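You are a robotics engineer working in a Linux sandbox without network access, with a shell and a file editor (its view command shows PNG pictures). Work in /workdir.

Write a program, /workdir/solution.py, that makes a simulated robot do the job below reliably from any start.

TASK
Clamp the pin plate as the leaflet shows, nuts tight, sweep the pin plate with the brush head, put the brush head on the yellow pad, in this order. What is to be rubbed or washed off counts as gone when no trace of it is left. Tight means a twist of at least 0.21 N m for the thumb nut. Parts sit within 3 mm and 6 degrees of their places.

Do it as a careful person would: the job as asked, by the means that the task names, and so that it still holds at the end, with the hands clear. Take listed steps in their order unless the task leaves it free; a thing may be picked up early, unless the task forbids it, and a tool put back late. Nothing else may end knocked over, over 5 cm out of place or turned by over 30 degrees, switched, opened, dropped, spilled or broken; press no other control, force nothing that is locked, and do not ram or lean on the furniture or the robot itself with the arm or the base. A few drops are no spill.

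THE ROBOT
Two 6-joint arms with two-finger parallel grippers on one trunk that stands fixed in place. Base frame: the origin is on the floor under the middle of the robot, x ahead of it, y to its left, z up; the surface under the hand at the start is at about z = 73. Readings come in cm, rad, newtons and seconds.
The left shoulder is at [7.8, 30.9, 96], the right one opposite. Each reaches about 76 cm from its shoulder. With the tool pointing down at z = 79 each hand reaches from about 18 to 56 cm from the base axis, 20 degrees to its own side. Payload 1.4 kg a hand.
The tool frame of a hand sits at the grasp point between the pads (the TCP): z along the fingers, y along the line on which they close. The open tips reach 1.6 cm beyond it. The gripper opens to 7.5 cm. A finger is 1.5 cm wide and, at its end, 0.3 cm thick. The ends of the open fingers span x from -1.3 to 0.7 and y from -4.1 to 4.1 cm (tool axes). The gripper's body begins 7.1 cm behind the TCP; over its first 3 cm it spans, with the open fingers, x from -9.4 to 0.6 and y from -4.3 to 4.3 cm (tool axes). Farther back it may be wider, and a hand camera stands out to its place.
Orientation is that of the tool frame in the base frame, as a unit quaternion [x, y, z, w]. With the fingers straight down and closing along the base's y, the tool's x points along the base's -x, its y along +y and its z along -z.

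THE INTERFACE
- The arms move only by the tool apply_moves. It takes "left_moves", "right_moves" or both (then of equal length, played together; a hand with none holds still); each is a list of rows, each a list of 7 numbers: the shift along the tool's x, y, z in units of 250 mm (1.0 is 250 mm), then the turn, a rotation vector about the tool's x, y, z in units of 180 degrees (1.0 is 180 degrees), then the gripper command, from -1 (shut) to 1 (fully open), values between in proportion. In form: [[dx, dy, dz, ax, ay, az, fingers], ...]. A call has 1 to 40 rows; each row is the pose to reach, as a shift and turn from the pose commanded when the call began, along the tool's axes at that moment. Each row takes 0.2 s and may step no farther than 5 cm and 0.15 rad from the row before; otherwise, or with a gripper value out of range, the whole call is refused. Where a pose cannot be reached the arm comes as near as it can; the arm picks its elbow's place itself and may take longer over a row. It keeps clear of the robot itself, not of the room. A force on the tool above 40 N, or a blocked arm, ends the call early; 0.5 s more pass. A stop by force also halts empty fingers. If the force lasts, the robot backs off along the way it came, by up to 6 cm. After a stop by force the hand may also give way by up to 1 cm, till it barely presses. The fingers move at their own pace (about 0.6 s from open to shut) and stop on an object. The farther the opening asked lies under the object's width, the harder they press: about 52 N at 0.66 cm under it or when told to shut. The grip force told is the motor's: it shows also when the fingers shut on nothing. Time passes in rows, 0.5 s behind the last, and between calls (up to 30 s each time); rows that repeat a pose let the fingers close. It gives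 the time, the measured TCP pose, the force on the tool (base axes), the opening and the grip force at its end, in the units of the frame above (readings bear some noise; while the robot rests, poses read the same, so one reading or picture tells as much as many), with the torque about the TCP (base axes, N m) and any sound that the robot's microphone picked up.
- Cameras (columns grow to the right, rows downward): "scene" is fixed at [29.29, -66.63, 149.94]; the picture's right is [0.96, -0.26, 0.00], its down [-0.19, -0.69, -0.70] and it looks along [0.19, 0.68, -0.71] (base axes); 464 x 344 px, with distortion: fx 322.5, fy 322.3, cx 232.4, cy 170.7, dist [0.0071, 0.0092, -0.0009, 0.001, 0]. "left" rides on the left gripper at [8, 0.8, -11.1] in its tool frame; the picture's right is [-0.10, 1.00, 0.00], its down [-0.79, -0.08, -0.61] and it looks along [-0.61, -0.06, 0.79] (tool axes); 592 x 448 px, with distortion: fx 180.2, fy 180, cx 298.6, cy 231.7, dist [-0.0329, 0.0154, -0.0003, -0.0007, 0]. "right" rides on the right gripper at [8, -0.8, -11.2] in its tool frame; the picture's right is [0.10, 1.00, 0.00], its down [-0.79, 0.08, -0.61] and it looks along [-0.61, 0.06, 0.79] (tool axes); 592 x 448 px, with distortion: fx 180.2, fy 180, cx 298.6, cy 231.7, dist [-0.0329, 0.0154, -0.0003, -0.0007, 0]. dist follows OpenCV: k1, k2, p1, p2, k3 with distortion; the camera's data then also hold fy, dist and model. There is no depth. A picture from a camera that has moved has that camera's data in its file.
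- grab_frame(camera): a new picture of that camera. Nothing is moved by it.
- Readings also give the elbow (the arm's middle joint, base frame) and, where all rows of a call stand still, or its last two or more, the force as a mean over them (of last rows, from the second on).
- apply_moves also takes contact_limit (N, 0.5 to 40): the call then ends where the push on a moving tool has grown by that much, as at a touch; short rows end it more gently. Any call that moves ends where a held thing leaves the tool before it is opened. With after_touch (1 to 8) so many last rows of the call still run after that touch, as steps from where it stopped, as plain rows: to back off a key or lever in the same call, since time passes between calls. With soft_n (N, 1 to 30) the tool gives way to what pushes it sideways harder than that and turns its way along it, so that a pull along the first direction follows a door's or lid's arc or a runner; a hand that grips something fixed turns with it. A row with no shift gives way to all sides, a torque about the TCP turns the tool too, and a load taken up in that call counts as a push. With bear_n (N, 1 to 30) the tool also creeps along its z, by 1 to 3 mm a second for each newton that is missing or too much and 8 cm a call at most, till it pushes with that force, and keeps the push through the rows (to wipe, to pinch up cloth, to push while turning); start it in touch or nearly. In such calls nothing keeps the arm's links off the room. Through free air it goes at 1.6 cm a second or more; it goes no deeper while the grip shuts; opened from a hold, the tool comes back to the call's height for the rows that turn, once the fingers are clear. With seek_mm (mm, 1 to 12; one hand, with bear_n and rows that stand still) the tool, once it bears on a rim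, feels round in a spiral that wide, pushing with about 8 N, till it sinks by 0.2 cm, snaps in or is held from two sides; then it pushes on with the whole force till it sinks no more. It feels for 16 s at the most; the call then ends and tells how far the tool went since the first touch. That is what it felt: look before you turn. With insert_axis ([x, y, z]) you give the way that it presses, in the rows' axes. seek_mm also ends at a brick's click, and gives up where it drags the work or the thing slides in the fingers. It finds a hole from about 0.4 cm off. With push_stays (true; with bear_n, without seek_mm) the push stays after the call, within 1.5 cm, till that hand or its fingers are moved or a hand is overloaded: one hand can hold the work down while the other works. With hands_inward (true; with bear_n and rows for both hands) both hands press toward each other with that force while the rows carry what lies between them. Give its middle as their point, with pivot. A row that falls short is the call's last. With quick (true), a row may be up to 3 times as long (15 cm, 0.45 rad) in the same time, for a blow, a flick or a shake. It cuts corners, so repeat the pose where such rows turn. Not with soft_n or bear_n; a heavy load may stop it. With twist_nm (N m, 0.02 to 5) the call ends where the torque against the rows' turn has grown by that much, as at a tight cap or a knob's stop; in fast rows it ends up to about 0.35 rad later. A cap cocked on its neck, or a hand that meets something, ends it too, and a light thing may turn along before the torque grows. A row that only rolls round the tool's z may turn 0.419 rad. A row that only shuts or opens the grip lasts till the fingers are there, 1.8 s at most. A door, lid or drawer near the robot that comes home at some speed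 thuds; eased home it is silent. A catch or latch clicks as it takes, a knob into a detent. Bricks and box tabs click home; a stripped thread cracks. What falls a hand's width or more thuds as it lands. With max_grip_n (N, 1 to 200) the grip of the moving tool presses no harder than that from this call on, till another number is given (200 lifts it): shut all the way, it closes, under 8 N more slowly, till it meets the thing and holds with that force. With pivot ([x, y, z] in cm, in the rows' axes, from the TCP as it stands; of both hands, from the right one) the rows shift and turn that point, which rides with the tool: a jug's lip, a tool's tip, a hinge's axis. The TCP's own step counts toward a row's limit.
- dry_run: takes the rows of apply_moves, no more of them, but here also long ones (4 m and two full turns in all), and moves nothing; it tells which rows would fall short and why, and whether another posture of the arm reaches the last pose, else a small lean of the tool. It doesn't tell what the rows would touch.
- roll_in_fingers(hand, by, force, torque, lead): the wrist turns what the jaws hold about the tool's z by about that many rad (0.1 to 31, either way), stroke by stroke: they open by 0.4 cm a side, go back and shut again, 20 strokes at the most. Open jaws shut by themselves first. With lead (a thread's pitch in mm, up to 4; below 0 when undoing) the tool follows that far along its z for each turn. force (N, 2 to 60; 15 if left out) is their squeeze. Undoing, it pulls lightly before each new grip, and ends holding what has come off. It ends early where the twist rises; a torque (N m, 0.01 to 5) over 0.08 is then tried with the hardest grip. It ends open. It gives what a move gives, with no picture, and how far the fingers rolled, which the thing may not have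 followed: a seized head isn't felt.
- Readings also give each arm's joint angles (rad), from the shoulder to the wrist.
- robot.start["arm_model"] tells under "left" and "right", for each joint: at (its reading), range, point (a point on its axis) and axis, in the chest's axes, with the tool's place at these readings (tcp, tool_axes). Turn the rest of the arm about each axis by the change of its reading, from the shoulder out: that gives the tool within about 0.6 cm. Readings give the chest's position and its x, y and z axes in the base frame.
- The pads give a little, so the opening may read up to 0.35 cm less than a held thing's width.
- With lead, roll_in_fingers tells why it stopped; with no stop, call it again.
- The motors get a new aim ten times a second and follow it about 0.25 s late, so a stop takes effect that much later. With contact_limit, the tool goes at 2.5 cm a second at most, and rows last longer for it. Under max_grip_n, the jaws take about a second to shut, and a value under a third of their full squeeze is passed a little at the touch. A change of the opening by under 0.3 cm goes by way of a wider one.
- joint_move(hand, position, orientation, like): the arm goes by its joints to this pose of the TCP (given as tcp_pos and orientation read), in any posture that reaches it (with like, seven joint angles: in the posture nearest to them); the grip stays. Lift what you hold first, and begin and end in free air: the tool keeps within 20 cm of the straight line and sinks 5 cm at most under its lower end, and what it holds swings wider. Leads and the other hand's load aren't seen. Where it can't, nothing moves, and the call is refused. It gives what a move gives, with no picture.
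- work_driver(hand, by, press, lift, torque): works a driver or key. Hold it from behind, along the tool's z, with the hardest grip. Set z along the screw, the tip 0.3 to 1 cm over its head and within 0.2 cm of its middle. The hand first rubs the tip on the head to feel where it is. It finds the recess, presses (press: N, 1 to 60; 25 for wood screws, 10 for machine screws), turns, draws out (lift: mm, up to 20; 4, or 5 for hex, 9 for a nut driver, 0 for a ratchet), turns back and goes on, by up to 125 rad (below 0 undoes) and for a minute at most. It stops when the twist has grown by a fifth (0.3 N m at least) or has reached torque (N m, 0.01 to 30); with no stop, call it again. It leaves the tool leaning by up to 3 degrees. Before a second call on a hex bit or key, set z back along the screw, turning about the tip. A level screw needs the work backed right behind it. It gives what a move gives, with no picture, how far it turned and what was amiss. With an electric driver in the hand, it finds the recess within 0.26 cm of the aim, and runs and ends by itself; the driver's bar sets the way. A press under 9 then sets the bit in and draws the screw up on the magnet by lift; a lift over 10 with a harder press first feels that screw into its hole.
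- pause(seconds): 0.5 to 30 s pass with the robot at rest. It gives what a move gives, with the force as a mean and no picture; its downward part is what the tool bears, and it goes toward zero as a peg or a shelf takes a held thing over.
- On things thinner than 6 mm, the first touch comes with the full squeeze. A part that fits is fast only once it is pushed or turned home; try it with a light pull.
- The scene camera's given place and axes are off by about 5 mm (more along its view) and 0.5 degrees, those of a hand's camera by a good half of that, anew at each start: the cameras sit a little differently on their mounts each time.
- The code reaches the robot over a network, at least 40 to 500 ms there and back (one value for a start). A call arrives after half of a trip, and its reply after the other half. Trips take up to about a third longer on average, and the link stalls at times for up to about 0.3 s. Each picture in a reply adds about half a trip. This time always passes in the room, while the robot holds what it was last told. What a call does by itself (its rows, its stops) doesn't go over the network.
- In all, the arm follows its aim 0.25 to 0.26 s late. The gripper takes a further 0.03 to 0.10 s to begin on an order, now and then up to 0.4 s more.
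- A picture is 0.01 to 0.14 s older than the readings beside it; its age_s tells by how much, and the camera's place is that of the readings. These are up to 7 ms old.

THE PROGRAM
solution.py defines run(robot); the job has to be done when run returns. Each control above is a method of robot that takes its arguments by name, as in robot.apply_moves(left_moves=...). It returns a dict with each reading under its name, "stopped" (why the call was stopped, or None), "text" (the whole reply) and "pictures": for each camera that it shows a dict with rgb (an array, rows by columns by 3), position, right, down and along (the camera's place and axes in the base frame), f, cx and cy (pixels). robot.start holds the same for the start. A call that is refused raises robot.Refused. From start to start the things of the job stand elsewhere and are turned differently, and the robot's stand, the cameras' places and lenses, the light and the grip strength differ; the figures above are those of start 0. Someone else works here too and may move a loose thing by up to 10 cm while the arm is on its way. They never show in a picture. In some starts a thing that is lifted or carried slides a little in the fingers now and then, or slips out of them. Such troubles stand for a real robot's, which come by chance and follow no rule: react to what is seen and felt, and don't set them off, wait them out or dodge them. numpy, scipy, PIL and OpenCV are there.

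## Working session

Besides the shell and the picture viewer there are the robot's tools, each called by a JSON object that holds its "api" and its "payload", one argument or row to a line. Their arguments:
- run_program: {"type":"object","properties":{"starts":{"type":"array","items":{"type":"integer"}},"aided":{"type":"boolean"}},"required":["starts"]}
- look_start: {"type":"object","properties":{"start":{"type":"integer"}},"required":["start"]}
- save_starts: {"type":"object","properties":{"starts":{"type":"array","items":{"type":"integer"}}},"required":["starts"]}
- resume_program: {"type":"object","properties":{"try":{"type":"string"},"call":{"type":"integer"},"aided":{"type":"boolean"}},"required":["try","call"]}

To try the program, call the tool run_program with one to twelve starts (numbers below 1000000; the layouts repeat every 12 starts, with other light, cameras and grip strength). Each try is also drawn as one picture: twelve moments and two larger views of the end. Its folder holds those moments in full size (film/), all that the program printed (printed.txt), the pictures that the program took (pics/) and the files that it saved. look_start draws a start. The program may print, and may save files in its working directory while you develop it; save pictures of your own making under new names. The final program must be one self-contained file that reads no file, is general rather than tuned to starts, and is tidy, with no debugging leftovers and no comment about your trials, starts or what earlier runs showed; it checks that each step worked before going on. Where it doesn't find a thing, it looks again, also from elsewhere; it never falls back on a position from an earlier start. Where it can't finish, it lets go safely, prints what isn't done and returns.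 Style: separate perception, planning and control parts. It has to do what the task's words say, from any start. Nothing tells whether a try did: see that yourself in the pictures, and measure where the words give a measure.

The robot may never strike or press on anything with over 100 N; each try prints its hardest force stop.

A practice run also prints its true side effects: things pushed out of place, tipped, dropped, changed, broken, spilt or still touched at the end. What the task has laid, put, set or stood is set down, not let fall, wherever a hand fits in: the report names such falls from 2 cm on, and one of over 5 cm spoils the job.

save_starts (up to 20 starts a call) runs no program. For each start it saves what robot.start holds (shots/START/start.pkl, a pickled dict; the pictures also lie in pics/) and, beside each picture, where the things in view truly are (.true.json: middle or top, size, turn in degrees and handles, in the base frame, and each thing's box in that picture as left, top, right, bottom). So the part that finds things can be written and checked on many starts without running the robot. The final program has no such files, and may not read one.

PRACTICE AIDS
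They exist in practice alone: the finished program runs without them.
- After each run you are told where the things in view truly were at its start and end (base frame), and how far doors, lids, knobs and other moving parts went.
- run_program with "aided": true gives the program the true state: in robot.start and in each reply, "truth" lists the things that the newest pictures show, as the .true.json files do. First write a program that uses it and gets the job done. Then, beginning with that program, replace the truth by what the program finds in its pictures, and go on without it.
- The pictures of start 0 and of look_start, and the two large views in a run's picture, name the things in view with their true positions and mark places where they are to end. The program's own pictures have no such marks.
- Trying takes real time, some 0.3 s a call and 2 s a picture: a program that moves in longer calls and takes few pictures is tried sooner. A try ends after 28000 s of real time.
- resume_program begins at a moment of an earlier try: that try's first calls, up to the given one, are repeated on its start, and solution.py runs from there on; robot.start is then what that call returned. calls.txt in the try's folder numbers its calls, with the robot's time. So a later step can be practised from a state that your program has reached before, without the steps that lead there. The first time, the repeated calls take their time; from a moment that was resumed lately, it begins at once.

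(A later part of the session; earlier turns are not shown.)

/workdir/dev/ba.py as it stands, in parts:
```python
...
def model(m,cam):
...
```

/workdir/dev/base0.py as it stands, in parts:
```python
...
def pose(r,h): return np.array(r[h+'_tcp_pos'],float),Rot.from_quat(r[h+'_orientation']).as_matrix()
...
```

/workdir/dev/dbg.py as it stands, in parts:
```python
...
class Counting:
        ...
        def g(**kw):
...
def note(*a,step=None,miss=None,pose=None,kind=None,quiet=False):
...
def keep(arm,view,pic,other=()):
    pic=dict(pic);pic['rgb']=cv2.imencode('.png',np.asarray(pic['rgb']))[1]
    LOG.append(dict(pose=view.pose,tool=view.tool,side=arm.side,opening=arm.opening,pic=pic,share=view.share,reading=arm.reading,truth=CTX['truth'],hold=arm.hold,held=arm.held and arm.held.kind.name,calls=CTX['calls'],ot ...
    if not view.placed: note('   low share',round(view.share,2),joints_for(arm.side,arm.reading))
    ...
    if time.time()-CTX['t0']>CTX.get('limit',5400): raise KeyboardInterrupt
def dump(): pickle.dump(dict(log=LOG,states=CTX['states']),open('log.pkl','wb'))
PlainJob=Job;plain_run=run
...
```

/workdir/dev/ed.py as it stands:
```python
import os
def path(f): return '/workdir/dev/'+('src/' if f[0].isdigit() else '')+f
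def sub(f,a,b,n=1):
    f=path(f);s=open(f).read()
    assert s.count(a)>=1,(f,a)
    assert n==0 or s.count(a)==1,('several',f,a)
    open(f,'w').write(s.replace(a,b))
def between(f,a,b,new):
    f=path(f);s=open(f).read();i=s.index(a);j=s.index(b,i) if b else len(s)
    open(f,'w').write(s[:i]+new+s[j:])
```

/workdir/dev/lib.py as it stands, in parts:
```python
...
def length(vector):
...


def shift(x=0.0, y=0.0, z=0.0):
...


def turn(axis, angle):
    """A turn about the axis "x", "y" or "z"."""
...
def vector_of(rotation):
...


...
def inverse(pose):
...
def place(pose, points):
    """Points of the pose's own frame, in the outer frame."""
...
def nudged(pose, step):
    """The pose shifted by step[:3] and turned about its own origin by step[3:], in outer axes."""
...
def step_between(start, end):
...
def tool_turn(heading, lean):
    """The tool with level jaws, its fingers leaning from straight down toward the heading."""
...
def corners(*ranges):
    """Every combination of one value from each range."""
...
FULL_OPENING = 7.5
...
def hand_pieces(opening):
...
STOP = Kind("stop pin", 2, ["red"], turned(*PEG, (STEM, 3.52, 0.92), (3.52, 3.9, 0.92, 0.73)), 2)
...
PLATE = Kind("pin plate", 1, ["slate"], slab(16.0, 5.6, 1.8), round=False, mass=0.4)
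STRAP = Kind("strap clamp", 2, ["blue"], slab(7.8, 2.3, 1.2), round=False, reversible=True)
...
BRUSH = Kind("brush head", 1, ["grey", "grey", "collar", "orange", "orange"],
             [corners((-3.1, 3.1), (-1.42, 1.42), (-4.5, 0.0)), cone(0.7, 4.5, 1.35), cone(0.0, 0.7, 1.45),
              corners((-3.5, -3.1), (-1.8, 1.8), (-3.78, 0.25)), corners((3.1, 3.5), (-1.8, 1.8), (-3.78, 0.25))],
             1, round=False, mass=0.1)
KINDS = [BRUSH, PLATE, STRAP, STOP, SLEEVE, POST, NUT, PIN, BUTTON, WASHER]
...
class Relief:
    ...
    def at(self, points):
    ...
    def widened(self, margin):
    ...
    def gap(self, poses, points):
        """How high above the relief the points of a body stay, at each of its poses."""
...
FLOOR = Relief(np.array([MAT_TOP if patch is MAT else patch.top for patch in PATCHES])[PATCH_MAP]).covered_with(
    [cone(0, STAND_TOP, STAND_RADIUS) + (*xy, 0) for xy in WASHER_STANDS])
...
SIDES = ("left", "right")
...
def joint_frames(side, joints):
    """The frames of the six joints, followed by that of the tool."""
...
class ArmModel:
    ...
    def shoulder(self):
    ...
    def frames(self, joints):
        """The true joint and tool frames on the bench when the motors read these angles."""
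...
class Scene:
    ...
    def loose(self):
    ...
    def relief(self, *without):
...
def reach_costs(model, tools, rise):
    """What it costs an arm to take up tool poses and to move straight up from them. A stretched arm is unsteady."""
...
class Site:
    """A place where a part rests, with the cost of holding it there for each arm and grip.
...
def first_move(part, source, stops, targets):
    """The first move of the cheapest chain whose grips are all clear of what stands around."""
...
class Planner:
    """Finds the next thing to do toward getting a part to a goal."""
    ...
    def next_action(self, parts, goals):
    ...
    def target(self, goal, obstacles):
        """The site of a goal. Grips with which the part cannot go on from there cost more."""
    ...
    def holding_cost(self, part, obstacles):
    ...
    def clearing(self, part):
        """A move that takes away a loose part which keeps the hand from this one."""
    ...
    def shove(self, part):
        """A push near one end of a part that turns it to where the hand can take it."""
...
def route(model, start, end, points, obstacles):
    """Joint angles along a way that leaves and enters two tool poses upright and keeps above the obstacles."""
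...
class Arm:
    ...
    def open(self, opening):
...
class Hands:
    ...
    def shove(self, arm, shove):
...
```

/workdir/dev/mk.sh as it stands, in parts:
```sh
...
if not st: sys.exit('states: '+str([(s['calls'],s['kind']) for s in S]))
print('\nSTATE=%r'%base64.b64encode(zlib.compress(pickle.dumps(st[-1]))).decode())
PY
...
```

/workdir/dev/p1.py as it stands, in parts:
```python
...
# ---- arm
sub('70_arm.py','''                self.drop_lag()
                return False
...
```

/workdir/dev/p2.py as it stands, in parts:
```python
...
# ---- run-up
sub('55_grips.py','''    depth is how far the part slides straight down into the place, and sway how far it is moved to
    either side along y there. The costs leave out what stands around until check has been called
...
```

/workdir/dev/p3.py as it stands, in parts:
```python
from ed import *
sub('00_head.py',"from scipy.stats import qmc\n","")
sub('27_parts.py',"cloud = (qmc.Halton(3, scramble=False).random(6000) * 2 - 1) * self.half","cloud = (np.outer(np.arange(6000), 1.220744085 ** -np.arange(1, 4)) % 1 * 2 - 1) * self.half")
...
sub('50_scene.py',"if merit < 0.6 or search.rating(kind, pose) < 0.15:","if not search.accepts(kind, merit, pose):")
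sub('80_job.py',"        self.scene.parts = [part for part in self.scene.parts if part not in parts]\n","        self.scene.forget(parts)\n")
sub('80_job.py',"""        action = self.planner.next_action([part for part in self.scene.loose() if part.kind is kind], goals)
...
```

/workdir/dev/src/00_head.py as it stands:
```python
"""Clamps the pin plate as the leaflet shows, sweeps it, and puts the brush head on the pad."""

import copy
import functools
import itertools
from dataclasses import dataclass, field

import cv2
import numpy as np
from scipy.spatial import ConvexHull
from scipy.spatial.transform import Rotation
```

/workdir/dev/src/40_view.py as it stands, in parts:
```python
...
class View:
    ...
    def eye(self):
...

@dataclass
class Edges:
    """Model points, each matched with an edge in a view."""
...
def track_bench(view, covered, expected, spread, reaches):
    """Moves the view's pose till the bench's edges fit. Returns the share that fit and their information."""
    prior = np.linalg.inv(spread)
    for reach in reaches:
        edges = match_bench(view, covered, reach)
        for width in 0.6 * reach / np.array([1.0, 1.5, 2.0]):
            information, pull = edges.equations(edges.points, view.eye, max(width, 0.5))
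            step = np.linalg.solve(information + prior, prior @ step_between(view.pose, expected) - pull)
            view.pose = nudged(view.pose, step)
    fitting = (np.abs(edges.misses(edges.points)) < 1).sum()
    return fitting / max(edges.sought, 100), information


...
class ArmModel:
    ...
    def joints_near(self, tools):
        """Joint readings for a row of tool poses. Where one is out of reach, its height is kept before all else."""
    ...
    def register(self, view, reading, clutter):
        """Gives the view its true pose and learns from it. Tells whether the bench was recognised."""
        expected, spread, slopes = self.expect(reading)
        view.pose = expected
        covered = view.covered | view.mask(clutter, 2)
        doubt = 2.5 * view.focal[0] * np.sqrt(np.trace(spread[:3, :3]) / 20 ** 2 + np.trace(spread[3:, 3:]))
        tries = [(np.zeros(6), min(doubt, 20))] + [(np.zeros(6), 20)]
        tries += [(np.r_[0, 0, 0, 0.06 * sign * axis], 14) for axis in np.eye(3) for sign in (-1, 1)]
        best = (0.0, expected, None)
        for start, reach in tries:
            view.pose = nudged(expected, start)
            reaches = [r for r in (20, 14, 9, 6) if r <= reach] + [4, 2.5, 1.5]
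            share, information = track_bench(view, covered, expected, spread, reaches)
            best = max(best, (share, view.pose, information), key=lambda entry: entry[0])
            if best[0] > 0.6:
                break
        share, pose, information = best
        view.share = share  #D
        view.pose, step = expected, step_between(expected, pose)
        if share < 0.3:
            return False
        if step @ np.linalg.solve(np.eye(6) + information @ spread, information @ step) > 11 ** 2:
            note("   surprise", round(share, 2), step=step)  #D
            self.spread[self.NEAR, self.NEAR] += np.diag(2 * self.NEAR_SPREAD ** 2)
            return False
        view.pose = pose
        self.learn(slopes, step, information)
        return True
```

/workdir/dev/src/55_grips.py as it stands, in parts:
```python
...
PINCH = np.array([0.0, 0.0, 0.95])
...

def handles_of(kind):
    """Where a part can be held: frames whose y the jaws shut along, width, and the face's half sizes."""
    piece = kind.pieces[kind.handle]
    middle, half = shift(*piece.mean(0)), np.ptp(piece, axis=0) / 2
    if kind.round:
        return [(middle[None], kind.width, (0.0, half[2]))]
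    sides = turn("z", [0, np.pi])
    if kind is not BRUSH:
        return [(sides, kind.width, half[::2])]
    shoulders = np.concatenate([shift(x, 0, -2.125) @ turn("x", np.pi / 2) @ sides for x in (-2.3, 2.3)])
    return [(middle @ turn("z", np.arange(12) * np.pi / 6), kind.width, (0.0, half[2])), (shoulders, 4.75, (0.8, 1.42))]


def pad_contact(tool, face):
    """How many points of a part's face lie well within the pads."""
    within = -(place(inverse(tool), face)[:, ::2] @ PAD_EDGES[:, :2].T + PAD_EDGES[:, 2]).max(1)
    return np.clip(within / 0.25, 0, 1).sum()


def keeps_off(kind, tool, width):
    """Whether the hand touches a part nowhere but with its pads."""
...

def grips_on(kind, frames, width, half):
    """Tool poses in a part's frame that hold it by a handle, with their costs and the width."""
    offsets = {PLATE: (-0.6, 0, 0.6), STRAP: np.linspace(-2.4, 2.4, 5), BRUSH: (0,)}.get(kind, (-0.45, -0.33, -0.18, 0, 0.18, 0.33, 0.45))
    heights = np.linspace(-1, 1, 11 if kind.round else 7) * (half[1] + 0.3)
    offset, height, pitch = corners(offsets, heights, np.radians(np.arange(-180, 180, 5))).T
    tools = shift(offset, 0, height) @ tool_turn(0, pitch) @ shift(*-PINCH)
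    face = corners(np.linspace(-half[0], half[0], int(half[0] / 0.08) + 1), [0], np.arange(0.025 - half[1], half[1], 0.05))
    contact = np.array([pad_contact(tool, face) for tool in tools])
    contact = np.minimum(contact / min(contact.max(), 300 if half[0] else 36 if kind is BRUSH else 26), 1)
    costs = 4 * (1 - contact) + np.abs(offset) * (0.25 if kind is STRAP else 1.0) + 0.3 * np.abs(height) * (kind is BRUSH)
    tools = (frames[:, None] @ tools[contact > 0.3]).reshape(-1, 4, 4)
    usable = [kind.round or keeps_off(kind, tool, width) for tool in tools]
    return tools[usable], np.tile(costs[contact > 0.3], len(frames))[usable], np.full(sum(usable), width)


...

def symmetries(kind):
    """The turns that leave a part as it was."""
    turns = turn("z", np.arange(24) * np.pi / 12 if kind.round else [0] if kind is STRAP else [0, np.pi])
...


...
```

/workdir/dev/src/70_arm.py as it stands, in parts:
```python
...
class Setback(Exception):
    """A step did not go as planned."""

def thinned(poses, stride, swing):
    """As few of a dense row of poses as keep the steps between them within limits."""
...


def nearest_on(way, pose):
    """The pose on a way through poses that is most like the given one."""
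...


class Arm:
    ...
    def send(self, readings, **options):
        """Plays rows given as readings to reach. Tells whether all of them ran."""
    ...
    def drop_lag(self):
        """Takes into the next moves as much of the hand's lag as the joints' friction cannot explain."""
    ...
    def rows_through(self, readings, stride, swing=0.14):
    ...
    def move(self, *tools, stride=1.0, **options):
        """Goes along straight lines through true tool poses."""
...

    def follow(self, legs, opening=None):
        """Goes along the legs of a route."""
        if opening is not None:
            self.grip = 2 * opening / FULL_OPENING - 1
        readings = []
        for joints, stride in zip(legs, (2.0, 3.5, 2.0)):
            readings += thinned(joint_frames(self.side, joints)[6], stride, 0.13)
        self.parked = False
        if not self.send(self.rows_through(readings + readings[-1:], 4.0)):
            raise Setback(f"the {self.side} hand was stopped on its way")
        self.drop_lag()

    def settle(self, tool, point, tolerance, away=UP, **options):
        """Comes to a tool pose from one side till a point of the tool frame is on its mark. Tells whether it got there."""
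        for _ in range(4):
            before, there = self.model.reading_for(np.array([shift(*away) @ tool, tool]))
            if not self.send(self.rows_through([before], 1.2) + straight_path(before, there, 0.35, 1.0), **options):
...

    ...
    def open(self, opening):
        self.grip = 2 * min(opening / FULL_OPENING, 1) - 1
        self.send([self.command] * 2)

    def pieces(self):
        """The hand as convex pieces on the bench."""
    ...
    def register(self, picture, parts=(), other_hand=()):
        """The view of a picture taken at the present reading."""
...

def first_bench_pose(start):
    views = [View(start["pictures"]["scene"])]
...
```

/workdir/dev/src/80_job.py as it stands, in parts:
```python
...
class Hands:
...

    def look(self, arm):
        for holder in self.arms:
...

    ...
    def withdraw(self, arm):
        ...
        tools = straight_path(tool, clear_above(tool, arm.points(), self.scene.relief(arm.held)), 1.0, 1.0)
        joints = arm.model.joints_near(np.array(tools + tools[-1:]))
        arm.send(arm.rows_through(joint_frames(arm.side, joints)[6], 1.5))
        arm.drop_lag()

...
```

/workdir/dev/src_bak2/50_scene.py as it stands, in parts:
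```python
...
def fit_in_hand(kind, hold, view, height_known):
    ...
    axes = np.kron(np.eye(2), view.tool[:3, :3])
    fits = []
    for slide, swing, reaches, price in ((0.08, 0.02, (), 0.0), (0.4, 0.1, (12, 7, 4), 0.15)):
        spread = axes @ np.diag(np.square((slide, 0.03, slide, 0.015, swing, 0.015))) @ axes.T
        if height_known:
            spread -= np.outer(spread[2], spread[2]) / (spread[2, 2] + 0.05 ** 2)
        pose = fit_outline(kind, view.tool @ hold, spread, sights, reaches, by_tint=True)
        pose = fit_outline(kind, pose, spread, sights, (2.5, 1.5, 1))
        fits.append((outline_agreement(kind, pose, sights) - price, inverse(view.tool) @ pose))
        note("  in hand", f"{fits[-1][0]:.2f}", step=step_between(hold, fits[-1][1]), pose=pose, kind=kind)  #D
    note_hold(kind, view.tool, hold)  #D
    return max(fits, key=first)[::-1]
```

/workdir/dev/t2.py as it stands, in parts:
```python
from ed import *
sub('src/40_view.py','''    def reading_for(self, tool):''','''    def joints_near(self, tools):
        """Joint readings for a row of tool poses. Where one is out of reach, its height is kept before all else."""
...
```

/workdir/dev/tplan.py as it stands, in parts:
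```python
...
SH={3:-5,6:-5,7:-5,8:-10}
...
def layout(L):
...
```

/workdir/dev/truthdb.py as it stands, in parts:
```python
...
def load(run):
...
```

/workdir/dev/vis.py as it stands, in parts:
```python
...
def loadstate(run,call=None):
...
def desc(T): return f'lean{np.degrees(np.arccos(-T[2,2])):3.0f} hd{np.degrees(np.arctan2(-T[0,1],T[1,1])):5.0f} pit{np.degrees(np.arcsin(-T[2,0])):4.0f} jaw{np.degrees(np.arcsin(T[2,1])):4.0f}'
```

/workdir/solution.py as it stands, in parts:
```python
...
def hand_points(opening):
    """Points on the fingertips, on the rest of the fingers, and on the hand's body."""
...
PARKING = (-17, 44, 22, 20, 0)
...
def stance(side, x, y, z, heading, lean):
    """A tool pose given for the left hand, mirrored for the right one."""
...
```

```bash
cd /workdir/dev; cp -r src src_bak7; df -h /workdir | tail -1; du -sh /workdir/runs; cat vis.py; cat tplan.py; ls /workdir/runs | tail -12
```

```text
/dev/vda        252G  4.4G   77G   6% /
2.9G	/workdir/runs
import pickle,glob,numpy as np,cv2
from lib import *
np.set_printoptions(precision=2,suppress=True,linewidth=200)
KN={k.name:k for k in KINDS}
def loadlog(run):
    D=pickle.load(open(glob.glob(f'/workdir/runs/{run}*')[0]+'/log.pkl','rb'));L=D['log']
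    for e in L: e['BT']=D['states'][0]['BT'] if D.get('states') else shift(47.3,2,73)
    return L
def viewof(e):
    p=dict(e['pic']);p['rgb']=p['rgb'] if p['rgb'].ndim==3 else cv2.imdecode(p['rgb'],1);v=View(p,e['pose']);v.raw=p['rgb'];v.tool=e['tool'];v.placed=True
    m=inverse(e['tool'])@e['pose'];v.pose=m
    v.covered=v.mask(finger_pieces(e['opening'],FINGER_OUTLINE)+finger_pieces(e['opening'])[1::2]+HAND_BODY[:2],1);v.pose=e['pose']
    v.covered|=v.mask(e.get('other',()),1);v.backdrop=[Part(KN[n],T,True) for n,T in e.get('back',())];return v
def truths(e,name): return [(place(inverse(e['BT']),t['centre']),t) for t in e['truth'] or [] if t['name']==name]
def crop(v,at,half=40,z=4,sets=(),label='',gamma=.8,dots=()):
    c=np.round(v.project(np.array(at,float))).astype(int) if len(at)==3 else np.array(at)
    M=np.array([[z,0,-z*(c[0]-half)+z/2-.5],[0,z,-z*(c[1]-half)+z/2-.5]],float)
    im=cv2.warpAffine((255*(v.raw/255.)**gamma).astype(np.uint8),M,(2*half*z,2*half*z),flags=cv2.INTER_CUBIC)
    for pieces,col in zip(sets,[(255,0,255),(0,255,0),(255,255,0),(0,255,255)]):
        pts,_=silhouette(v,pieces,1.5)
        for p in v.project(pts)@M[:,:2].T+M[:,2]: cv2.circle(im,tuple(np.round(p).astype(int)),1,col,-1)
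    for d in dots: cv2.circle(im,tuple(np.round(M[:,:2]@v.project(np.array(d,float))+M[:,2]).astype(int)),2,(255,0,0),-1)
    cv2.putText(im,label,(3,14),0,.45,(255,255,0),1);return im
def sheet(ims,cols=4,name='a'):
    while len(ims)%cols: ims.append(np.zeros_like(ims[0]))
    cv2.imwrite(f'/workdir/pics/{name}.png',np.vstack([np.hstack(ims[i:i+cols]) for i in range(0,len(ims),cols)])[...,::-1])
def loadstate(run,call=None):
    S=pickle.load(open(glob.glob(f'/workdir/runs/{run}*')[0]+'/log.pkl','rb'))['states']
    st=S[-1] if call is None else [s for s in S if s['calls']==call][-1]
    sc=Scene();sc.furnishings=st['furn'];sc.parts=[Part(KN[n],T,f) for n,T,f in st['parts']]
    ms=[ArmModel(h,st['BT']) for h in SIDES]
    for m,a in zip(ms,st['arms']): m.__dict__.update(a['model'])
    steps=leaflet_steps()
    for g in sum(steps,[]): g.part=next((p for p in sc.parts if p.fitted and p.kind is g.kind and length((p.pose-g.pose)[:2,3])<.5),None)
    return sc,ms,steps
def desc(T): return f'lean{np.degrees(np.arccos(-T[2,2])):3.0f} hd{np.degrees(np.arctan2(-T[0,1],T[1,1])):5.0f} pit{np.degrees(np.arcsin(-T[2,0])):4.0f} jaw{np.degrees(np.arcsin(T[2,1])):4.0f}'
from vis import *
import sys,time
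SH={3:-5,6:-5,7:-5,8:-10}
def BT(s): return shift(47.3,2+SH.get(s%12,0),73)
def layout(L):
    s=Scene();s.furnishings,P=pickle.load(open(f'det{L}.pkl','rb'));s.parts=[Part(KN[n],T) for n,T in P]
    if L==5:
        s.parts=[p for p in s.parts if length(p.pose[:2,3]-(-9,50))>4]+[Part(BRUSH,shift(-8.35,48,1.7)@turn('z',np.arctan2(.9,-.43)+np.pi/2)@turn('x',np.pi/2))]
    for p in s.parts:
        if p.kind in(PLATE,STRAP) and p.pose[2,2]<0: p.pose=p.pose@turn('x',np.pi)
    M=[ArmModel(h,BT(L)) for h in SIDES]
    for m in M: m.anchor=np.array([0,.8,1.2,1,0,0])
    return s,M
if __name__=='__main__':
  for L in map(int,sys.argv[1:]):
    sc,M=layout(L);print('== L',L,'strokes',[[len(turning_stroke(m,on_stud(NUT,s,NUT_LEVEL).pose[:3,3])) for m in M] for s in STUDS]);PL=Planner(sc,M)
    for goals in leaflet_steps()+[[sweeping_goal()]]:
        for _ in range(9):
            G=[g for g in goals if g.part is None];P=[p for p in sc.parts if p.kind is goals[0].kind and not p.fitted]
            if not G or not P: break
            t=time.time();m=PL.next_action(P,G)
            if m is None: print('   NO PLAN',P[0].kind.name,[(p.pose[:3,3],p.pose[:3,2]) for p in P],f'{time.time()-t:.1f}s');[setattr(p,'fitted',True) or setattr(p,'pose',g.pose) for p,g in zip(P,G)];break
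            if isinstance(m,Shove): print('SHOVE',m.part.kind.name,SIDES[m.arm],round(m.cost,1),m.part.pose[:3,3],m.end[:3,3],desc(m.tools[0]),f'{time.time()-t:.1f}s');m.part.pose=m.end;continue
            if m.cost>11 or not m.goal or len(sys.argv)==2: print(f'{m.part.kind.name:14s}{SIDES[m.arm]:6s}{m.cost:5.1f}',m.part.pose[:3,3].round(1),desc(m.start@m.grip),f'w{m.width:.1f} ->',m.end[:3,3].round(1),desc(m.end@m.grip),'' if m.goal else 'STOP',f'{time.time()-t:.1f}s',flush=True)
            m.part.pose=m.target.pose
            if m.goal: m.goal.part=m.part;m.part.fitted=True;m.part.pose=m.goal.pose
    if m and m.goal and m.goal.sway:
        o=PL.onward(m,pad_goals());print('   onward',o and (round(o.cost,1),bool(o.goal)))
026_start45
026_start46
026_start47
027_start39
028_start49
028_start51
028_start53
028_start54
028_start55
028_start57
028_start58
028_start59
```

```bash
cd /workdir/dev; cat > tflow.py <<'E'
from vis import *
import glob
def picture_shift(before, after):
    before, after = (cv2.GaussianBlur(cv2.cvtColor(rgb, cv2.COLOR_RGB2GRAY), (0, 0), 1) for rgb in (before, after))
    spots = cv2.goodFeaturesToTrack(before, 80, 0.02, 12)
    moved = cv2.calcOpticalFlowPyrLK(before, after, spots, None)[0]
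    return len(spots),np.percentile(length(moved - spots),[25,50,75,90])
for run in sorted(glob.glob('/workdir/runs/02[68]*')):
    try: L=pickle.load(open(run+'/log.pkl','rb'))['log']
    except Exception as e: continue
    for k in range(1,len(L)):
        a,b=L[k-1],L[k]
        if a['side']==b['side'] and b['calls']==a['calls']+1 :
            A,B=(cv2.imdecode(x['pic']['rgb'],1) for x in (a,b))
            print(run[-11:],k,'%.2f %.2f'%(a['share'],b['share']),*picture_shift(A,B),'dread %.2f'%length((a['reading']-b['reading'])[:3,3]))
E
OMP_NUM_THREADS=1 python tflow.py | head -90
```

```text
026_start38 48 0.25 0.26 80 [0.3  0.47 0.63 0.78] dread 0.00
026_start38 49 0.26 0.26 80 [0.1  0.15 0.2  0.31] dread 0.00
026_start39 17 0.26 0.28 80 [0.46 0.61 0.89 1.22] dread 0.00
026_start39 18 0.28 0.28 80 [0.24 0.33 0.47 0.64] dread 0.00
026_start39 20 0.25 0.25 80 [0.52 0.77 1.09 1.52] dread 0.00
026_start39 21 0.25 0.24 80 [0.48 0.68 0.88 1.32] dread 0.00
026_start44 62 0.26 0.29 80 [0.06 0.11 0.12 0.15] dread 0.00
026_start44 63 0.29 0.29 80 [0.12 0.19 0.29 0.36] dread 0.00
028_start51 17 0.25 0.23 80 [0.07 0.11 0.17 0.23] dread 0.00
028_start51 18 0.23 0.23 80 [0.35 0.51 0.78 1.11] dread 0.00
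028_start51 20 0.25 0.26 80 [0.03 0.05 0.08 0.11] dread 0.00
028_start51 21 0.26 0.26 80 [0.47 0.67 0.85 1.12] dread 0.00
028_start51 23 0.21 0.21 80 [0.13 0.17 0.24 0.34] dread 0.00
028_start51 24 0.21 0.18 80 [0.07 0.09 0.13 0.18] dread 0.00
028_start53 61 0.04 0.10 80 [ 2.34  4.05  5.6  11.06] dread 0.00
028_start53 62 0.10 0.58 80 [ 6.49  9.09 11.81 22.97] dread 0.00
028_start53 64 0.04 0.05 80 [0.16 0.28 0.4  0.5 ] dread 0.00
028_start53 65 0.05 0.58 80 [0.07 0.1  0.14 0.18] dread 0.00
028_start53 108 0.26 0.26 80 [0.53 0.89 1.54 3.97] dread 0.00
028_start53 109 0.26 0.26 80 [0.24 0.41 0.71 1.39] dread 0.00
028_start53 111 0.22 0.24 80 [0.13 0.18 0.24 0.35] dread 0.00
028_start53 112 0.24 0.21 80 [0.16 0.23 0.3  0.4 ] dread 0.00
028_start53 114 0.25 0.26 80 [0.09 0.15 0.2  0.24] dread 0.00
028_start53 115 0.26 0.24 80 [0.24 0.33 0.45 0.58] dread 0.00
028_start53 121 0.25 0.23 80 [0.26 0.39 0.57 0.89] dread 0.00
028_start53 122 0.23 0.24 80 [0.19 0.3  0.47 0.68] dread 0.00
028_start53 129 0.26 0.26 80 [0.34 0.56 0.82 1.25] dread 0.00
028_start53 130 0.26 0.26 80 [0.21 0.33 0.44 0.69] dread 0.00
028_start54 31 0.27 0.33 80 [0.09 0.16 0.24 0.28] dread 0.00
028_start54 39 0.05 0.24 80 [12.23 13.72 16.7  27.33] dread 0.00
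028_start54 40 0.24 0.23 80 [0.36 0.55 0.75 0.99] dread 0.00
028_start57 41 0.29 0.25 80 [0.29 0.4  0.49 0.6 ] dread 0.00
028_start57 42 0.25 0.28 80 [0.05 0.07 0.1  0.12] dread 0.00
028_start57 63 0.26 0.25 80 [0.05 0.08 0.16 0.21] dread 0.00
028_start57 64 0.25 0.27 80 [0.03 0.06 0.09 0.13] dread 0.00
028_start59 161 0.24 0.29 80 [0.11 0.16 0.21 0.3 ] dread 0.00
028_start59 162 0.29 0.28 80 [0.08 0.12 0.16 0.24] dread 0.00
```

```bash
cd /workdir/dev; cat > p4.py <<'E'
from ed import *
sub('00_head.py','import itertools\n','import itertools\nimport time\n')
sub('40_view.py','''@dataclass
class Edges:''','''def picture_shift(before, after):
    """How far (pixels) most of what two pictures show has moved between them."""
    before, after = (cv2.GaussianBlur(cv2.cvtColor(np.asarray(picture["rgb"], np.uint8), cv2.COLOR_RGB2GRAY), (0, 0), 1)
                     for picture in (before, after))
    spots = cv2.goodFeaturesToTrack(before, 80, 0.02, 12)
    return 0.0 if spots is None else np.median(length(cv2.calcOpticalFlowPyrLK(before, after, spots, None)[0] - spots))


@dataclass
class Edges:''')
sub('40_view.py','max(edges.sought, 100)','max(edges.sought, 50)')
between('40_view.py','        best = (0.0, expected, None)\n        for start, reach in tries','        view.pose = pose\n        self.learn','''        fits = []
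        for start, reach in tries:
            view.pose = nudged(expected, start)
            reaches = [r for r in (20, 14, 9, 6) if r <= reach] + [4, 2.5, 1.5]
            share, information = track_bench(view, covered, expected, spread, reaches)
            step = step_between(expected, view.pose)
            surprise = np.sqrt(abs(step @ np.linalg.solve(np.eye(6) + information @ spread, information @ step)))
            fits.append((share - 0.015 * surprise, share, surprise, step, information))
            if fits[-1][0] > 0.55:
                break
        _, share, surprise, step, information = max(fits, key=first)
        view.share, view.surprise = share, surprise  #D
        view.pose = expected
        if share < 0.35:
            return False
        if surprise > 10:
            note("   surprise", round(share, 2), step=step)  #D
            self.spread[self.NEAR, self.NEAR] += np.diag(2 * self.NEAR_SPREAD ** 2)
            return False
''')
sub('40_view.py','        view.pose = pose\n        self.learn','        view.pose = nudged(expected, step)\n        self.learn')
sub('dbg.py','share=view.share,','share=view.share,surprise=view.surprise,')
between('70_arm.py','def thinned(','def nearest_on','''def paced(side, joints, stride):
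    """Readings along a dense row of joint angles, spaced so that the arm starts and stops gently."""
    poses = joint_frames(side, joints)[6]
    steps = inverse(poses[:-1]) @ poses[1:]
    rows = np.max([length(steps[:, :3, 3]) / stride, length(vector_of(steps)) / 0.13, np.abs(np.diff(joints, axis=0)).max(1) / 0.13], 0)
    reached = np.r_[0, np.cumsum(rows)]
    speeds = np.convolve(np.ones(int(reached[-1]) + 1), (1, 2, 2, 1) if reached[-1] > 0.3 else (1,))
    marks = np.cumsum(speeds) / speeds.sum() * reached[-1]
    return list(joint_frames(side, np.transpose([np.interp(marks, reached, angles) for angles in joints.T]))[6])


''')
between('70_arm.py','    def follow(self','    def settle(','''    def follow(self, legs, opening=None):
        """Goes along the legs of a route. The fingers change their opening only after the first leg has lifted them."""
        def go(readings):
            if not self.send(self.rows_through(readings, 4.0)):
                self.move(shift(z=3) @ self.tool, contact_limit=15)
                raise Setback(f"the {self.side} hand was stopped on its way")

        self.parked = False
        up, across, down = (paced(self.side, joints, stride) for joints, stride in zip(legs, (2.5, 4.0, 2.5)))
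        if opening is not None and abs(opening - self.opening) > 0.2:
            go(up)
            up, self.grip = up[-1:], 2 * opening / FULL_OPENING - 1
        go(up + across + down + down[-1:])
        self.drop_lag()

''')
between('70_arm.py','    def look(self','def first_bench_pose','''    def picture(self):
        """A picture from the hand's camera, once the soft arm has stopped swinging."""
        picture = self.robot.grab_frame(camera=self.side)["pictures"][self.side]
        for _ in range(5):
            time.sleep(0.3)
            before, picture = picture, self.robot.grab_frame(camera=self.side)["pictures"][self.side]
            CTX.setdefault("shifts", []).append((CTX["calls"], _, picture_shift(before, picture)))  #D
            if picture_shift(before, picture) < 0.6:
                break
        return picture

    def look(self, parts=(), other_hand=()):
        """A view from the hand's camera. One in which the bench is not recognised is taken again."""
        for _ in range(3):
            view = self.register(self.picture(), parts, other_hand)
            if view.placed:
                break
        return view


''')
sub('80_job.py','''        joints = arm.model.joints_near(np.array(tools + tools[-1:]))
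        arm.send(arm.rows_through(joint_frames(arm.side, joints)[6], 1.5))
''','''        arm.send(arm.rows_through(paced(arm.side, arm.model.joints_near(np.array([tool] + tools)), 1.5), 2.0))
''')
sub('dbg.py',"states=CTX['states'])","states=CTX['states'],shifts=CTX.get('shifts'))")
E
python p4.py; ./mk.sh e0.py; cat treg.py; grep -n "thinned" -r src
```

```text
from vis import *
import sys,lib
out=[]
for run in sys.argv[1:]:
  L=loadlog(run);S=pickle.load(open(glob.glob(f'/workdir/runs/{run}*')[0]+'/log.pkl','rb'))['states']
  st=S[1];ms={h:ArmModel(h,st['BT']) for h in SIDES}
  for h,a in zip(SIDES,st['arms']): ms[h].__dict__.update(a['model'])
  prev=None;D=[]
  for p,e in enumerate(L):
    if p<st['pics']: continue
    v=viewof(e);m=ms[e['side']];m.load=KN[e['held']].mass if e['held'] else 0
    x,sp,sl=m.expect(e['reading']);st_=[s for s in S if s['pics']<=p][-1]
    clutter=STUD_SOLIDS+[q for n,T,f in st_['parts'] for q in KN[n].solid(T)]
    cov=v.covered|v.mask(clutter,2);v.pose=e['pose'] if e['share']>=.3 else x
    sh,info=track_bench(v,cov,x,sp,[6,4,2.5,1.5]);E=match_bench(v,cov,1.5);fit=(abs(E.misses(E.points))<1).sum()
    step=step_between(x,v.pose);d=np.sqrt(step@np.linalg.solve(np.eye(6)+info@sp,info@step))
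    tip=(v.pose@inverse(m.mount())-x@inverse(m.mount()))[:3,3]
    b=cv2.GaussianBlur(v.raw.astype('f4'),(0,0),1.5);df=None
    if prev is not None and np.allclose(prev[0],e['reading']): df=np.abs(b-prev[1]).max(2);df=(round(float(df.mean()),2),round(float((df>10).mean()),4))
    prev=(e['reading'],b)
    if d>4.5 or fit/max(E.sought,100)<.3 or df or length(tip)>.35: print(run[-2:],p,f'd {d:.1f} fit {fit}/{E.sought}',(tip*10).round(0),df,e['held'])
    if fit/max(E.sought,30)>.3 and d<11: m.learn(sl,step,info);D.append(d)
  print(run,np.percentile(D,[50,80,90,95,99]).round(1))
```

```bash
cd /workdir/dev; cat > p5.py <<'E'
from ed import *
sub('70_arm.py','''        if opening is not None and abs(opening - self.opening) > 0.2:
            go(up)
            up, self.grip = up[-1:], 2 * opening / FULL_OPENING - 1
''','''        if opening is not None and grip_for(opening) != self.grip:
            go(up)
            up, self.grip = up[-1:], grip_for(opening)
''')
sub('70_arm.py','self.grip = 2 * min(opening / FULL_OPENING, 1) - 1','self.grip = grip_for(opening)')
sub('70_arm.py','def paced(','''def grip_for(opening):
    return 2 * min(opening / FULL_OPENING, 1) - 1


def paced(''')
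between('55_grips.py','def handles_of(','def pad_contact','''@dataclass
class Handle:
    """Two opposite faces of a part. The jaws shut along the y of any of the frames.

    half gives a face's half sizes in x and z, and full the count of its points that makes a sure hold.
    The pads may be shifted along x by the offsets, and pitched about y by the pitches.
    """
    frames: np.ndarray
    width: float
    half: tuple
    offsets: tuple
    full: int
    price: float = 0.0
    pitches: tuple = tuple(range(-180, 180, 5))


def handles_of(kind):
    piece = kind.pieces[kind.handle]
    middle, half = shift(*piece.mean(0)), np.ptp(piece, axis=0) / 2
    sides = turn("z", [0, np.pi])
    if kind is BRUSH:
        shoulders = np.concatenate([shift(x, 0, -2.125) @ turn("x", np.pi / 2) @ sides for x in (-2.3, 2.3)])
        return [Handle(middle @ turn("z", np.arange(12) * np.pi / 6), kind.width, (0.0, half[2]), (0,), 36),
                Handle(shoulders, 4.75, (0.8, 1.42), (0,), 300)]
    if not kind.round:
        return [Handle(sides, kind.width, half[::2], (-0.6, 0, 0.6) if kind is PLATE else (-2.4, -1.2, 0, 1.2, 2.4), 300)]
    ends = Handle(turn("x", np.pi / 2) @ sides, 2 * kind.half[2], (0.0, 0.2), (-0.3, 0, 0.3), 8, 3.0, (-5, 0, 5))
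    return [Handle(middle[None], kind.width, (0.0, half[2]), (-0.45, -0.33, -0.18, 0, 0.18, 0.33, 0.45), 26), ends]


''')
between('55_grips.py','def grips_on(','def symmetries','''def grips_on(kind, handle):
    """Tool poses in a part's frame that hold it by a handle, with their costs and the width."""
    half_long, half_high = handle.half
    heights = np.linspace(-1, 1, 13 if kind is STRAP else 11 if kind.round else 7) * (half_high + 0.3)
    offset, height, pitch = corners(handle.offsets, heights, np.radians(handle.pitches)).T
    tools = shift(offset, 0, height) @ tool_turn(0, pitch) @ shift(*-PINCH)
    face = corners(np.linspace(-half_long, half_long, int(half_long / 0.08) + 1), [0], np.arange(0.025 - half_high, half_high, 0.05))
    contact = np.array([pad_contact(tool, face) for tool in tools])
    contact = np.minimum(contact / min(contact.max(), handle.full), 1)
    firm = contact > (0.18 if kind is STRAP else 0.3)
    costs = handle.price + 4 * (1 - contact) + np.abs(offset) * (0.25 if kind is STRAP else 1.0) + 0.3 * np.abs(height) * (kind is BRUSH)
    tools = (handle.frames[:, None] @ tools[firm]).reshape(-1, 4, 4)
    usable = [kind.round or keeps_off(kind, tool, handle.width) for tool in tools]
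    return tools[usable], np.tile(costs[firm], len(handle.frames))[usable], np.full(sum(usable), handle.width)


@functools.cache
def grips_for(kind):
    return [np.concatenate(column) for column in zip(*[grips_on(kind, handle) for handle in handles_of(kind)])]


''')
E
python p5.py; ./mk.sh e0.py; cat > t1.py <<'E'
from vis import *
import time
for k in KINDS: t=time.time();g=grips_for(k);print(k.name,len(g[0]),np.unique(g[2],return_counts=True),'%.1f'%(time.time()-t))
for run,call,name,step in [('028_start49',None,'strap clamp',6),('028_start54',None,'stop pin',2)]:
    S=pickle.load(open(glob.glob(f'/workdir/runs/{run}*')[0]+'/log.pkl','rb'))['states']
    call=[s['calls'] for s in S if sum(n==name for n,T,f in s['parts'])==2][-1]
    sc,M,steps=loadstate(run,call);PL=Planner(sc,M);goals=steps[step]
    print(run,call)
    for _ in range(5):
        G=[g for g in goals if g.part is None];P=[p for p in sc.parts if p.kind is goals[0].kind and not p.fitted]
        if not G or not P: break
        t=time.time();m=PL.next_action(P,G)
        if m is None: print('   NO PLAN',[(p.pose[:3,3],p.pose[:3,2],p.pose[:3,0]) for p in P],f'{time.time()-t:.1f}s');break
        if isinstance(m,Shove): print('SHOVE',m.part.kind.name,SIDES[m.arm],round(m.cost,1),m.part.pose[:3,3],m.end[:3,3],desc(m.tools[0]),f'{time.time()-t:.1f}s');m.part.pose=m.end;continue
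        print(f'{m.part.kind.name:14s}{SIDES[m.arm]:6s}{m.cost:5.1f}',m.part.pose[:3,3].round(1),desc(m.start@m.grip),f'w{m.width:.1f} ->',m.end[:3,3].round(1),desc(m.end@m.grip),'' if m.goal else 'STOP',f'{time.time()-t:.1f}s',flush=True)
        m.part.pose=m.target.pose
        if m.goal: m.goal.part=m.part;m.part.fitted=True;m.part.pose=m.goal.pose
E
OMP_NUM_THREADS=1 python t1.py
```

```text
brush head 3206 (array([2.7 , 4.75]), array([2470,  736])) 0.9
pin plate 2220 (array([5.6]), array([2220])) 0.5
strap clamp 8180 (array([2.3]), array([8180])) 0.8
stop pin 4625 (array([1.84, 3.9 ]), array([4427,  198])) 0.1
buffer sleeve 4722 (array([1.76, 2.6 ]), array([4524,  198])) 0.1
heel post 4782 (array([2.14, 5.  ]), array([4584,  198])) 0.1
thumb nut 4854 (array([1.6 , 2.86]), array([ 198, 4656])) 0.1
locating pin 4496 (array([1.36, 3.6 ]), array([4298,  198])) 0.1
rest button 4496 (array([1.36, 2.4 ]), array([4298,  198])) 0.1
thick washer 5066 (array([0.5 , 2.24]), array([ 198, 4868])) 0.1
028_start49 263
028_start54 120
```

```bash
cd /workdir/dev; cat > t2.py <<'E'
from vis import *
for run,name in [('028_start49','strap clamp'),('028_start54','stop pin')]:
    S=pickle.load(open(glob.glob(f'/workdir/runs/{run}*')[0]+'/log.pkl','rb'))['states']
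    for s in S[-9:]: print(s['calls'],[(T[:3,3].round(1),f) for n,T,f in s['parts'] if n==name])
E
python t2.py; grep -n "NO PLAN" -B6 /workdir/runs/028_start54/notes.txt | head -40
```

```text
162 [(array([ -4.2, -22.4,   1.4]), False), (array([ 19.4, -27.4,   0.6]), False)]
179 [(array([ -4.2, -22.4,   1.4]), False), (array([ 19.4, -27.4,   0.6]), False)]
200 [(array([ -4.2, -22.4,   1.4]), False), (array([ 19.4, -27.4,   0.6]), False)]
215 [(array([ -4.2, -22.4,   1.4]), False), (array([ 19.4, -27.4,   0.6]), False)]
231 [(array([ -4.2, -22.4,   1.4]), False), (array([ 19.4, -27.4,   0.6]), False)]
246 [(array([ -4.2, -22.4,   1.4]), False), (array([ 19.4, -27.4,   0.6]), False)]
263 [(array([  0. , -10.8,   7.4]), True), (array([ 19.4, -27.4,   0.6]), False)]
263 [(array([  0. , -10.8,   7.4]), True)]
292 [(array([  0. , -10.8,   7.4]), True)]
0 []
48 [(array([17.2, 27. ,  0.9]), False), (array([ 5.9, 22.4,  2.7]), False)]
62 [(array([17.2, 27. ,  0.9]), False), (array([ 5.9, 22.4,  2.7]), False)]
76 [(array([17.2, 27. ,  0.9]), False), (array([ 5.9, 22.4,  2.7]), False)]
95 [(array([17.2, 27. ,  0.9]), False), (array([ 5.9, 22.4,  2.7]), False)]
110 [(array([17.2, 27. ,  0.9]), False), (array([3.9, 2.8, 4.5]), True)]
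120 [(array([3.9, 2.8, 4.5]), True), (array([21.2, 20. ,  0.9]), False)]
120 [(array([3.9, 2.8, 4.5]), True)]
150 [(array([3.9, 2.8, 4.5]), True)]
68- 114 p40     low share 0.23 [-0.12  1.26  0.71  0.69 -0.09 -0.08]
69- 114 p40     low stop pin -0.82 at [17.2 27.   0.9] tilt 90
70- 114 p40  refit stop pin merit -0.67 mm [ 8.9 -1.1 -0. ] deg [ 0.   0.1 -2.6] at [18.1 26.9  0.9] tilt 90
71- 120 p43  !sought ['stop pin'] [17.2 27.   0.9] {}
72- 120 p43  found stop pin 1.40 False at [21.2 20.   0.9] tilt 90 | err mm [ 1.4 -0.8 -0.8] true tilt 92
73- 120 p43  SETBACK something has moved
74: 120 p43  == t=284 real=530 NO PLAN
75- 120 p43  SETBACK no stop pin was found that a hand can take
76- 150 p57  !surveyed {}
77: 150 p57  == t=354 real=623 NO PLAN
78- 150 p57  SETBACK no stop pin was found that a hand can take
79- 180 p71  !surveyed {}
80: 180 p71  == t=424 real=719 NO PLAN
```

```bash
cd /workdir/dev; python - <<'E'
from ed import *
sub('vis.py',"[s for s in S if s['calls']==call][-1]","[s for s in S if s['calls']==call][0]")
sub('mk.sh',"pickle.dumps(st[-1])","pickle.dumps(st[0])")
E
OMP_NUM_THREADS=1 python t1.py | tail -n +11
```

```text
028_start49 263
SHOVE strap clamp right 6.6 [ 19.39 -27.41   0.6 ] [ 18.19 -26.32   0.6 ] lean 35 hd    1 pit  35 jaw   0 4.7s
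strap clamp   right   9.3 [ 18.2 -26.3   0.6] lean 40 hd   20 pit  40 jaw   0 w2.3 -> [ 0.  10.8  7.4] lean 40 hd   90 pit  40 jaw   0  0.1s
028_start54 120
   NO PLAN [(array([21.24, 20.02,  0.92]), array([-0.94, -0.33, -0.  ]), array([ 0.,  0., -1.]))] 10.3s
```

```bash
cd /workdir/dev; cat > t2.py <<'E'
from vis import *
sc,M,steps=loadstate('028_start54',120);PL=Planner(sc,M)
p=[p for p in sc.loose() if p.kind is STOP][0]
print([ (f.min(0),f.max(0)) for f in sc.furnishings], M[0].shoulder())
ob=sc.relief(p)
S=Site(p.kind,p.pose,0,ob,M);print(len(S.grip),np.isfinite(S.costs).sum(1))
for dx in np.arange(0,-6,-1.):
    S=Site(p.kind,shift(dx)@p.pose,0,ob,M);n=len(S.grip)
    m=first_move(p,S,[],[S]);print(dx,n,m and (round(m.cost/2,1),desc(m.start@m.grip),m.width))
for lean in (20,30,40,45,50,55,60):
    xs=np.arange(10,35,.1);T=shift(xs,20,1)@tool_turn(-.2,np.radians(lean))@shift(*-PINCH)
    print(lean,xs[np.isfinite(reach_costs(M[0],T,1.5))].max(), FLOOR.gap(T[-1],np.vstack(hand_pieces(3))))
E
OMP_NUM_THREADS=1 python t2.py
```

```text
[(array([ 22.08, -14.61,   0.  ]), array([42.6 , 29.29, 27.  ])), (array([-18.05, -69.55,   0.  ]), array([ 15.93, -44.95,   3.  ]))] [-42.43  33.53  23.29]
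0 [0 0]
0.0 0 None
-1.0 0 None
-2.0 5 None
-3.0 24 None
-4.0 53 None
-5.0 108 None
20 13.399999999999988 0.1497856961611912
30 17.89999999999997 0.08708348754011475
40 22.09999999999996 0.05211978519208649
45 23.89999999999995 0.04540584539816095
50 25.699999999999946 0.045956943520464755
55 27.19999999999994 -0.9764871658426697
60 28.599999999999934 -2.46350934817448
```

```bash
cd /workdir/dev; cat > tmc.py <<'E'
from tplan import *
seed,N=int(sys.argv[1]),int(sys.argv[2]);rng=np.random.default_rng(seed)
ref=loadstate('028_start49',246)[1],loadstate('028_start54',120)[1]
out=[];tot=0;t0=time.time()
def models(L,k):
    M=[]
    for m0 in ref[k]:
        m=copy.deepcopy(m0);m.base=shift(0,-SH.get(L,0)+(0,-5)[k],0)@m0.base;M.append(m)
    return M
LAY={L:layout(L)[0] for L in range(12)}
for n in range(N):
    L=int(rng.integers(12));sc=LAY[L];M=models(L,int(rng.integers(2)));PL=Planner(sc,M)
    P=[p for p in sc.parts if FLOOR.gap(p.pose,p.kind.rim)>-.3 and FLOOR.at(p.pose[:3,3])<1]
    p=P[rng.integers(len(P))];old=p.pose;ob=sc.relief(p);level=FLOOR.at(old[:3,3])
    for _ in range(50):
        a=rng.uniform(0,2*np.pi);d=rng.uniform(4,10);T=shift(d*np.cos(a),d*np.sin(a))@old;rim=place(T,p.kind.rim)
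        if abs(ob.widened(.5).at(rim)-level).max()<.05 and abs(ob.at(rim)-level).max()<.05 and min(length((m.shoulder()-T[:3,3])[:2]) for m in M)<66: break
    else: continue
    tot+=1;p.pose=T;c=PL.holding_cost(p,ob);r='ok'
    if not np.isfinite(c):
        r='clear' if PL.clearing(p) else 'shove' if PL.shove(p) else 'FAIL'
        print(r,L,p.kind.name,old[:2,3].round(1),T[:2,3].round(1),'z',T[:3,2].round(1),'x',T[:3,0].round(1),'d%.0f'%min(length((m.shoulder()-T[:3,3])[:2]) for m in M),flush=True)
        if r=='FAIL': out.append((L,sc.parts.index(p),T,M))
    p.pose=old
print(tot,len(out),time.time()-t0);pickle.dump(out,open(f'mc{seed}.pkl','wb'))
E
(OMP_NUM_THREADS=1 python tmc.py 1 300 > mc1.txt & OMP_NUM_THREADS=1 python tmc.py 2 300 > mc2.txt; wait); sort mc1.txt mc2.txt
```

```text
291 0 173.27781081199646
297 1 169.6778826713562
FAIL 7 strap clamp [ 14.1 -13.2] [16.  -5.5] z [0.5 0.  0.9] x [-0. -1.  0.] d62
clear 1 buffer sleeve [17.3 -7.2] [ 19.9 -14.5] z [-0. -0.  1.] x [ 0.9 -0.5 -0. ] d65
clear 3 rest button [19.1 20.7] [18.1 15.9] z [-1.  -0.2  0. ] x [-0.  0. -1.] d61
clear 4 thumb nut [ 13.1 -14.3] [10.3 -5.4] z [-0.  0.  1.] x [0.8 0.6 0. ] d59
clear 6 stop pin [17.2 27.1] [17.7 21.7] z [ 1. -0.  0.] x [ 0. -0. -1.] d61
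clear 8 rest button [18.7 15.8] [16.6 11.6] z [ 0. -0.  1.] x [0.3 1.  0. ] d65
shove 0 strap clamp [ 19.1 -24.5] [ 22.5 -27.1] z [-0.  0.  1.] x [-0.2 -1.  -0. ] d65
shove 0 strap clamp [ 19.1 -24.5] [ 23.  -28.3] z [-0.  0.  1.] x [-0.2 -1.  -0. ] d65
shove 1 strap clamp [ 19.4 -27.4] [ 24.5 -29.5] z [ 0.1 -0.   1. ] x [-0.3 -1.   0. ] d65
shove 1 strap clamp [ 19.4 -27.4] [ 24.8 -30.6] z [ 0.1 -0.   1. ] x [-0.3 -1.   0. ] d65
shove 3 rest button [19.1 20.7] [21.5 12.3] z [-1.  -0.2  0. ] x [-0.  0. -1.] d66
shove 3 rest button [19.1 20.7] [22.1 16.4] z [-1.  -0.2  0. ] x [-0.  0. -1.] d65
shove 5 strap clamp [ 16.6 -36.3] [ 21.1 -29.5] z [ 0.1 -0.   1. ] x [-0. -1. -0.] d63
shove 7 strap clamp [ 14.1 -13.2] [ 19.7 -11.2] z [0.5 0.  0.9] x [-0. -1.  0.] d62
shove 7 strap clamp [ 14.1 -13.2] [ 19.9 -19.1] z [0.5 0.  0.9] x [-0. -1.  0.] d61
shove 7 strap clamp [ 14.1 -13.2] [16.1 -8.4] z [0.5 0.  0.9] x [-0. -1.  0.] d61
```

```bash
cd /workdir/dev; ./mk.sh e0.py; python -c "import ast;ast.parse(open('../solution.py').read())"; cat > t3.py <<'E'
from vis import *
sc,M,steps=loadstate('028_start49',246);m=M[1]
a=stance('right',*PARKING);b=shift(18,-26,6)@tool_turn(.3,.7)
legs=route(m,a,b,np.vstack(hand_points(3.0)),sc.relief())
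for j,s in zip(legs,(2.5,4,2.5)):
    P=np.array(paced('right',j,s));print(len(j),len(P),length(np.diff(P[:,:3,3],axis=0)).round(1))
print(len(paced('right',m.joints_near(np.array([a,a])),1.5)))
E
python t3.py
```

```text
2 1 []
49 15 [1.9 3.1 3.7 3.7 3.7 3.7 3.7 3.7 3.7 3.7 3.7 3.1 1.9 0.6]
2 1 []
1
```

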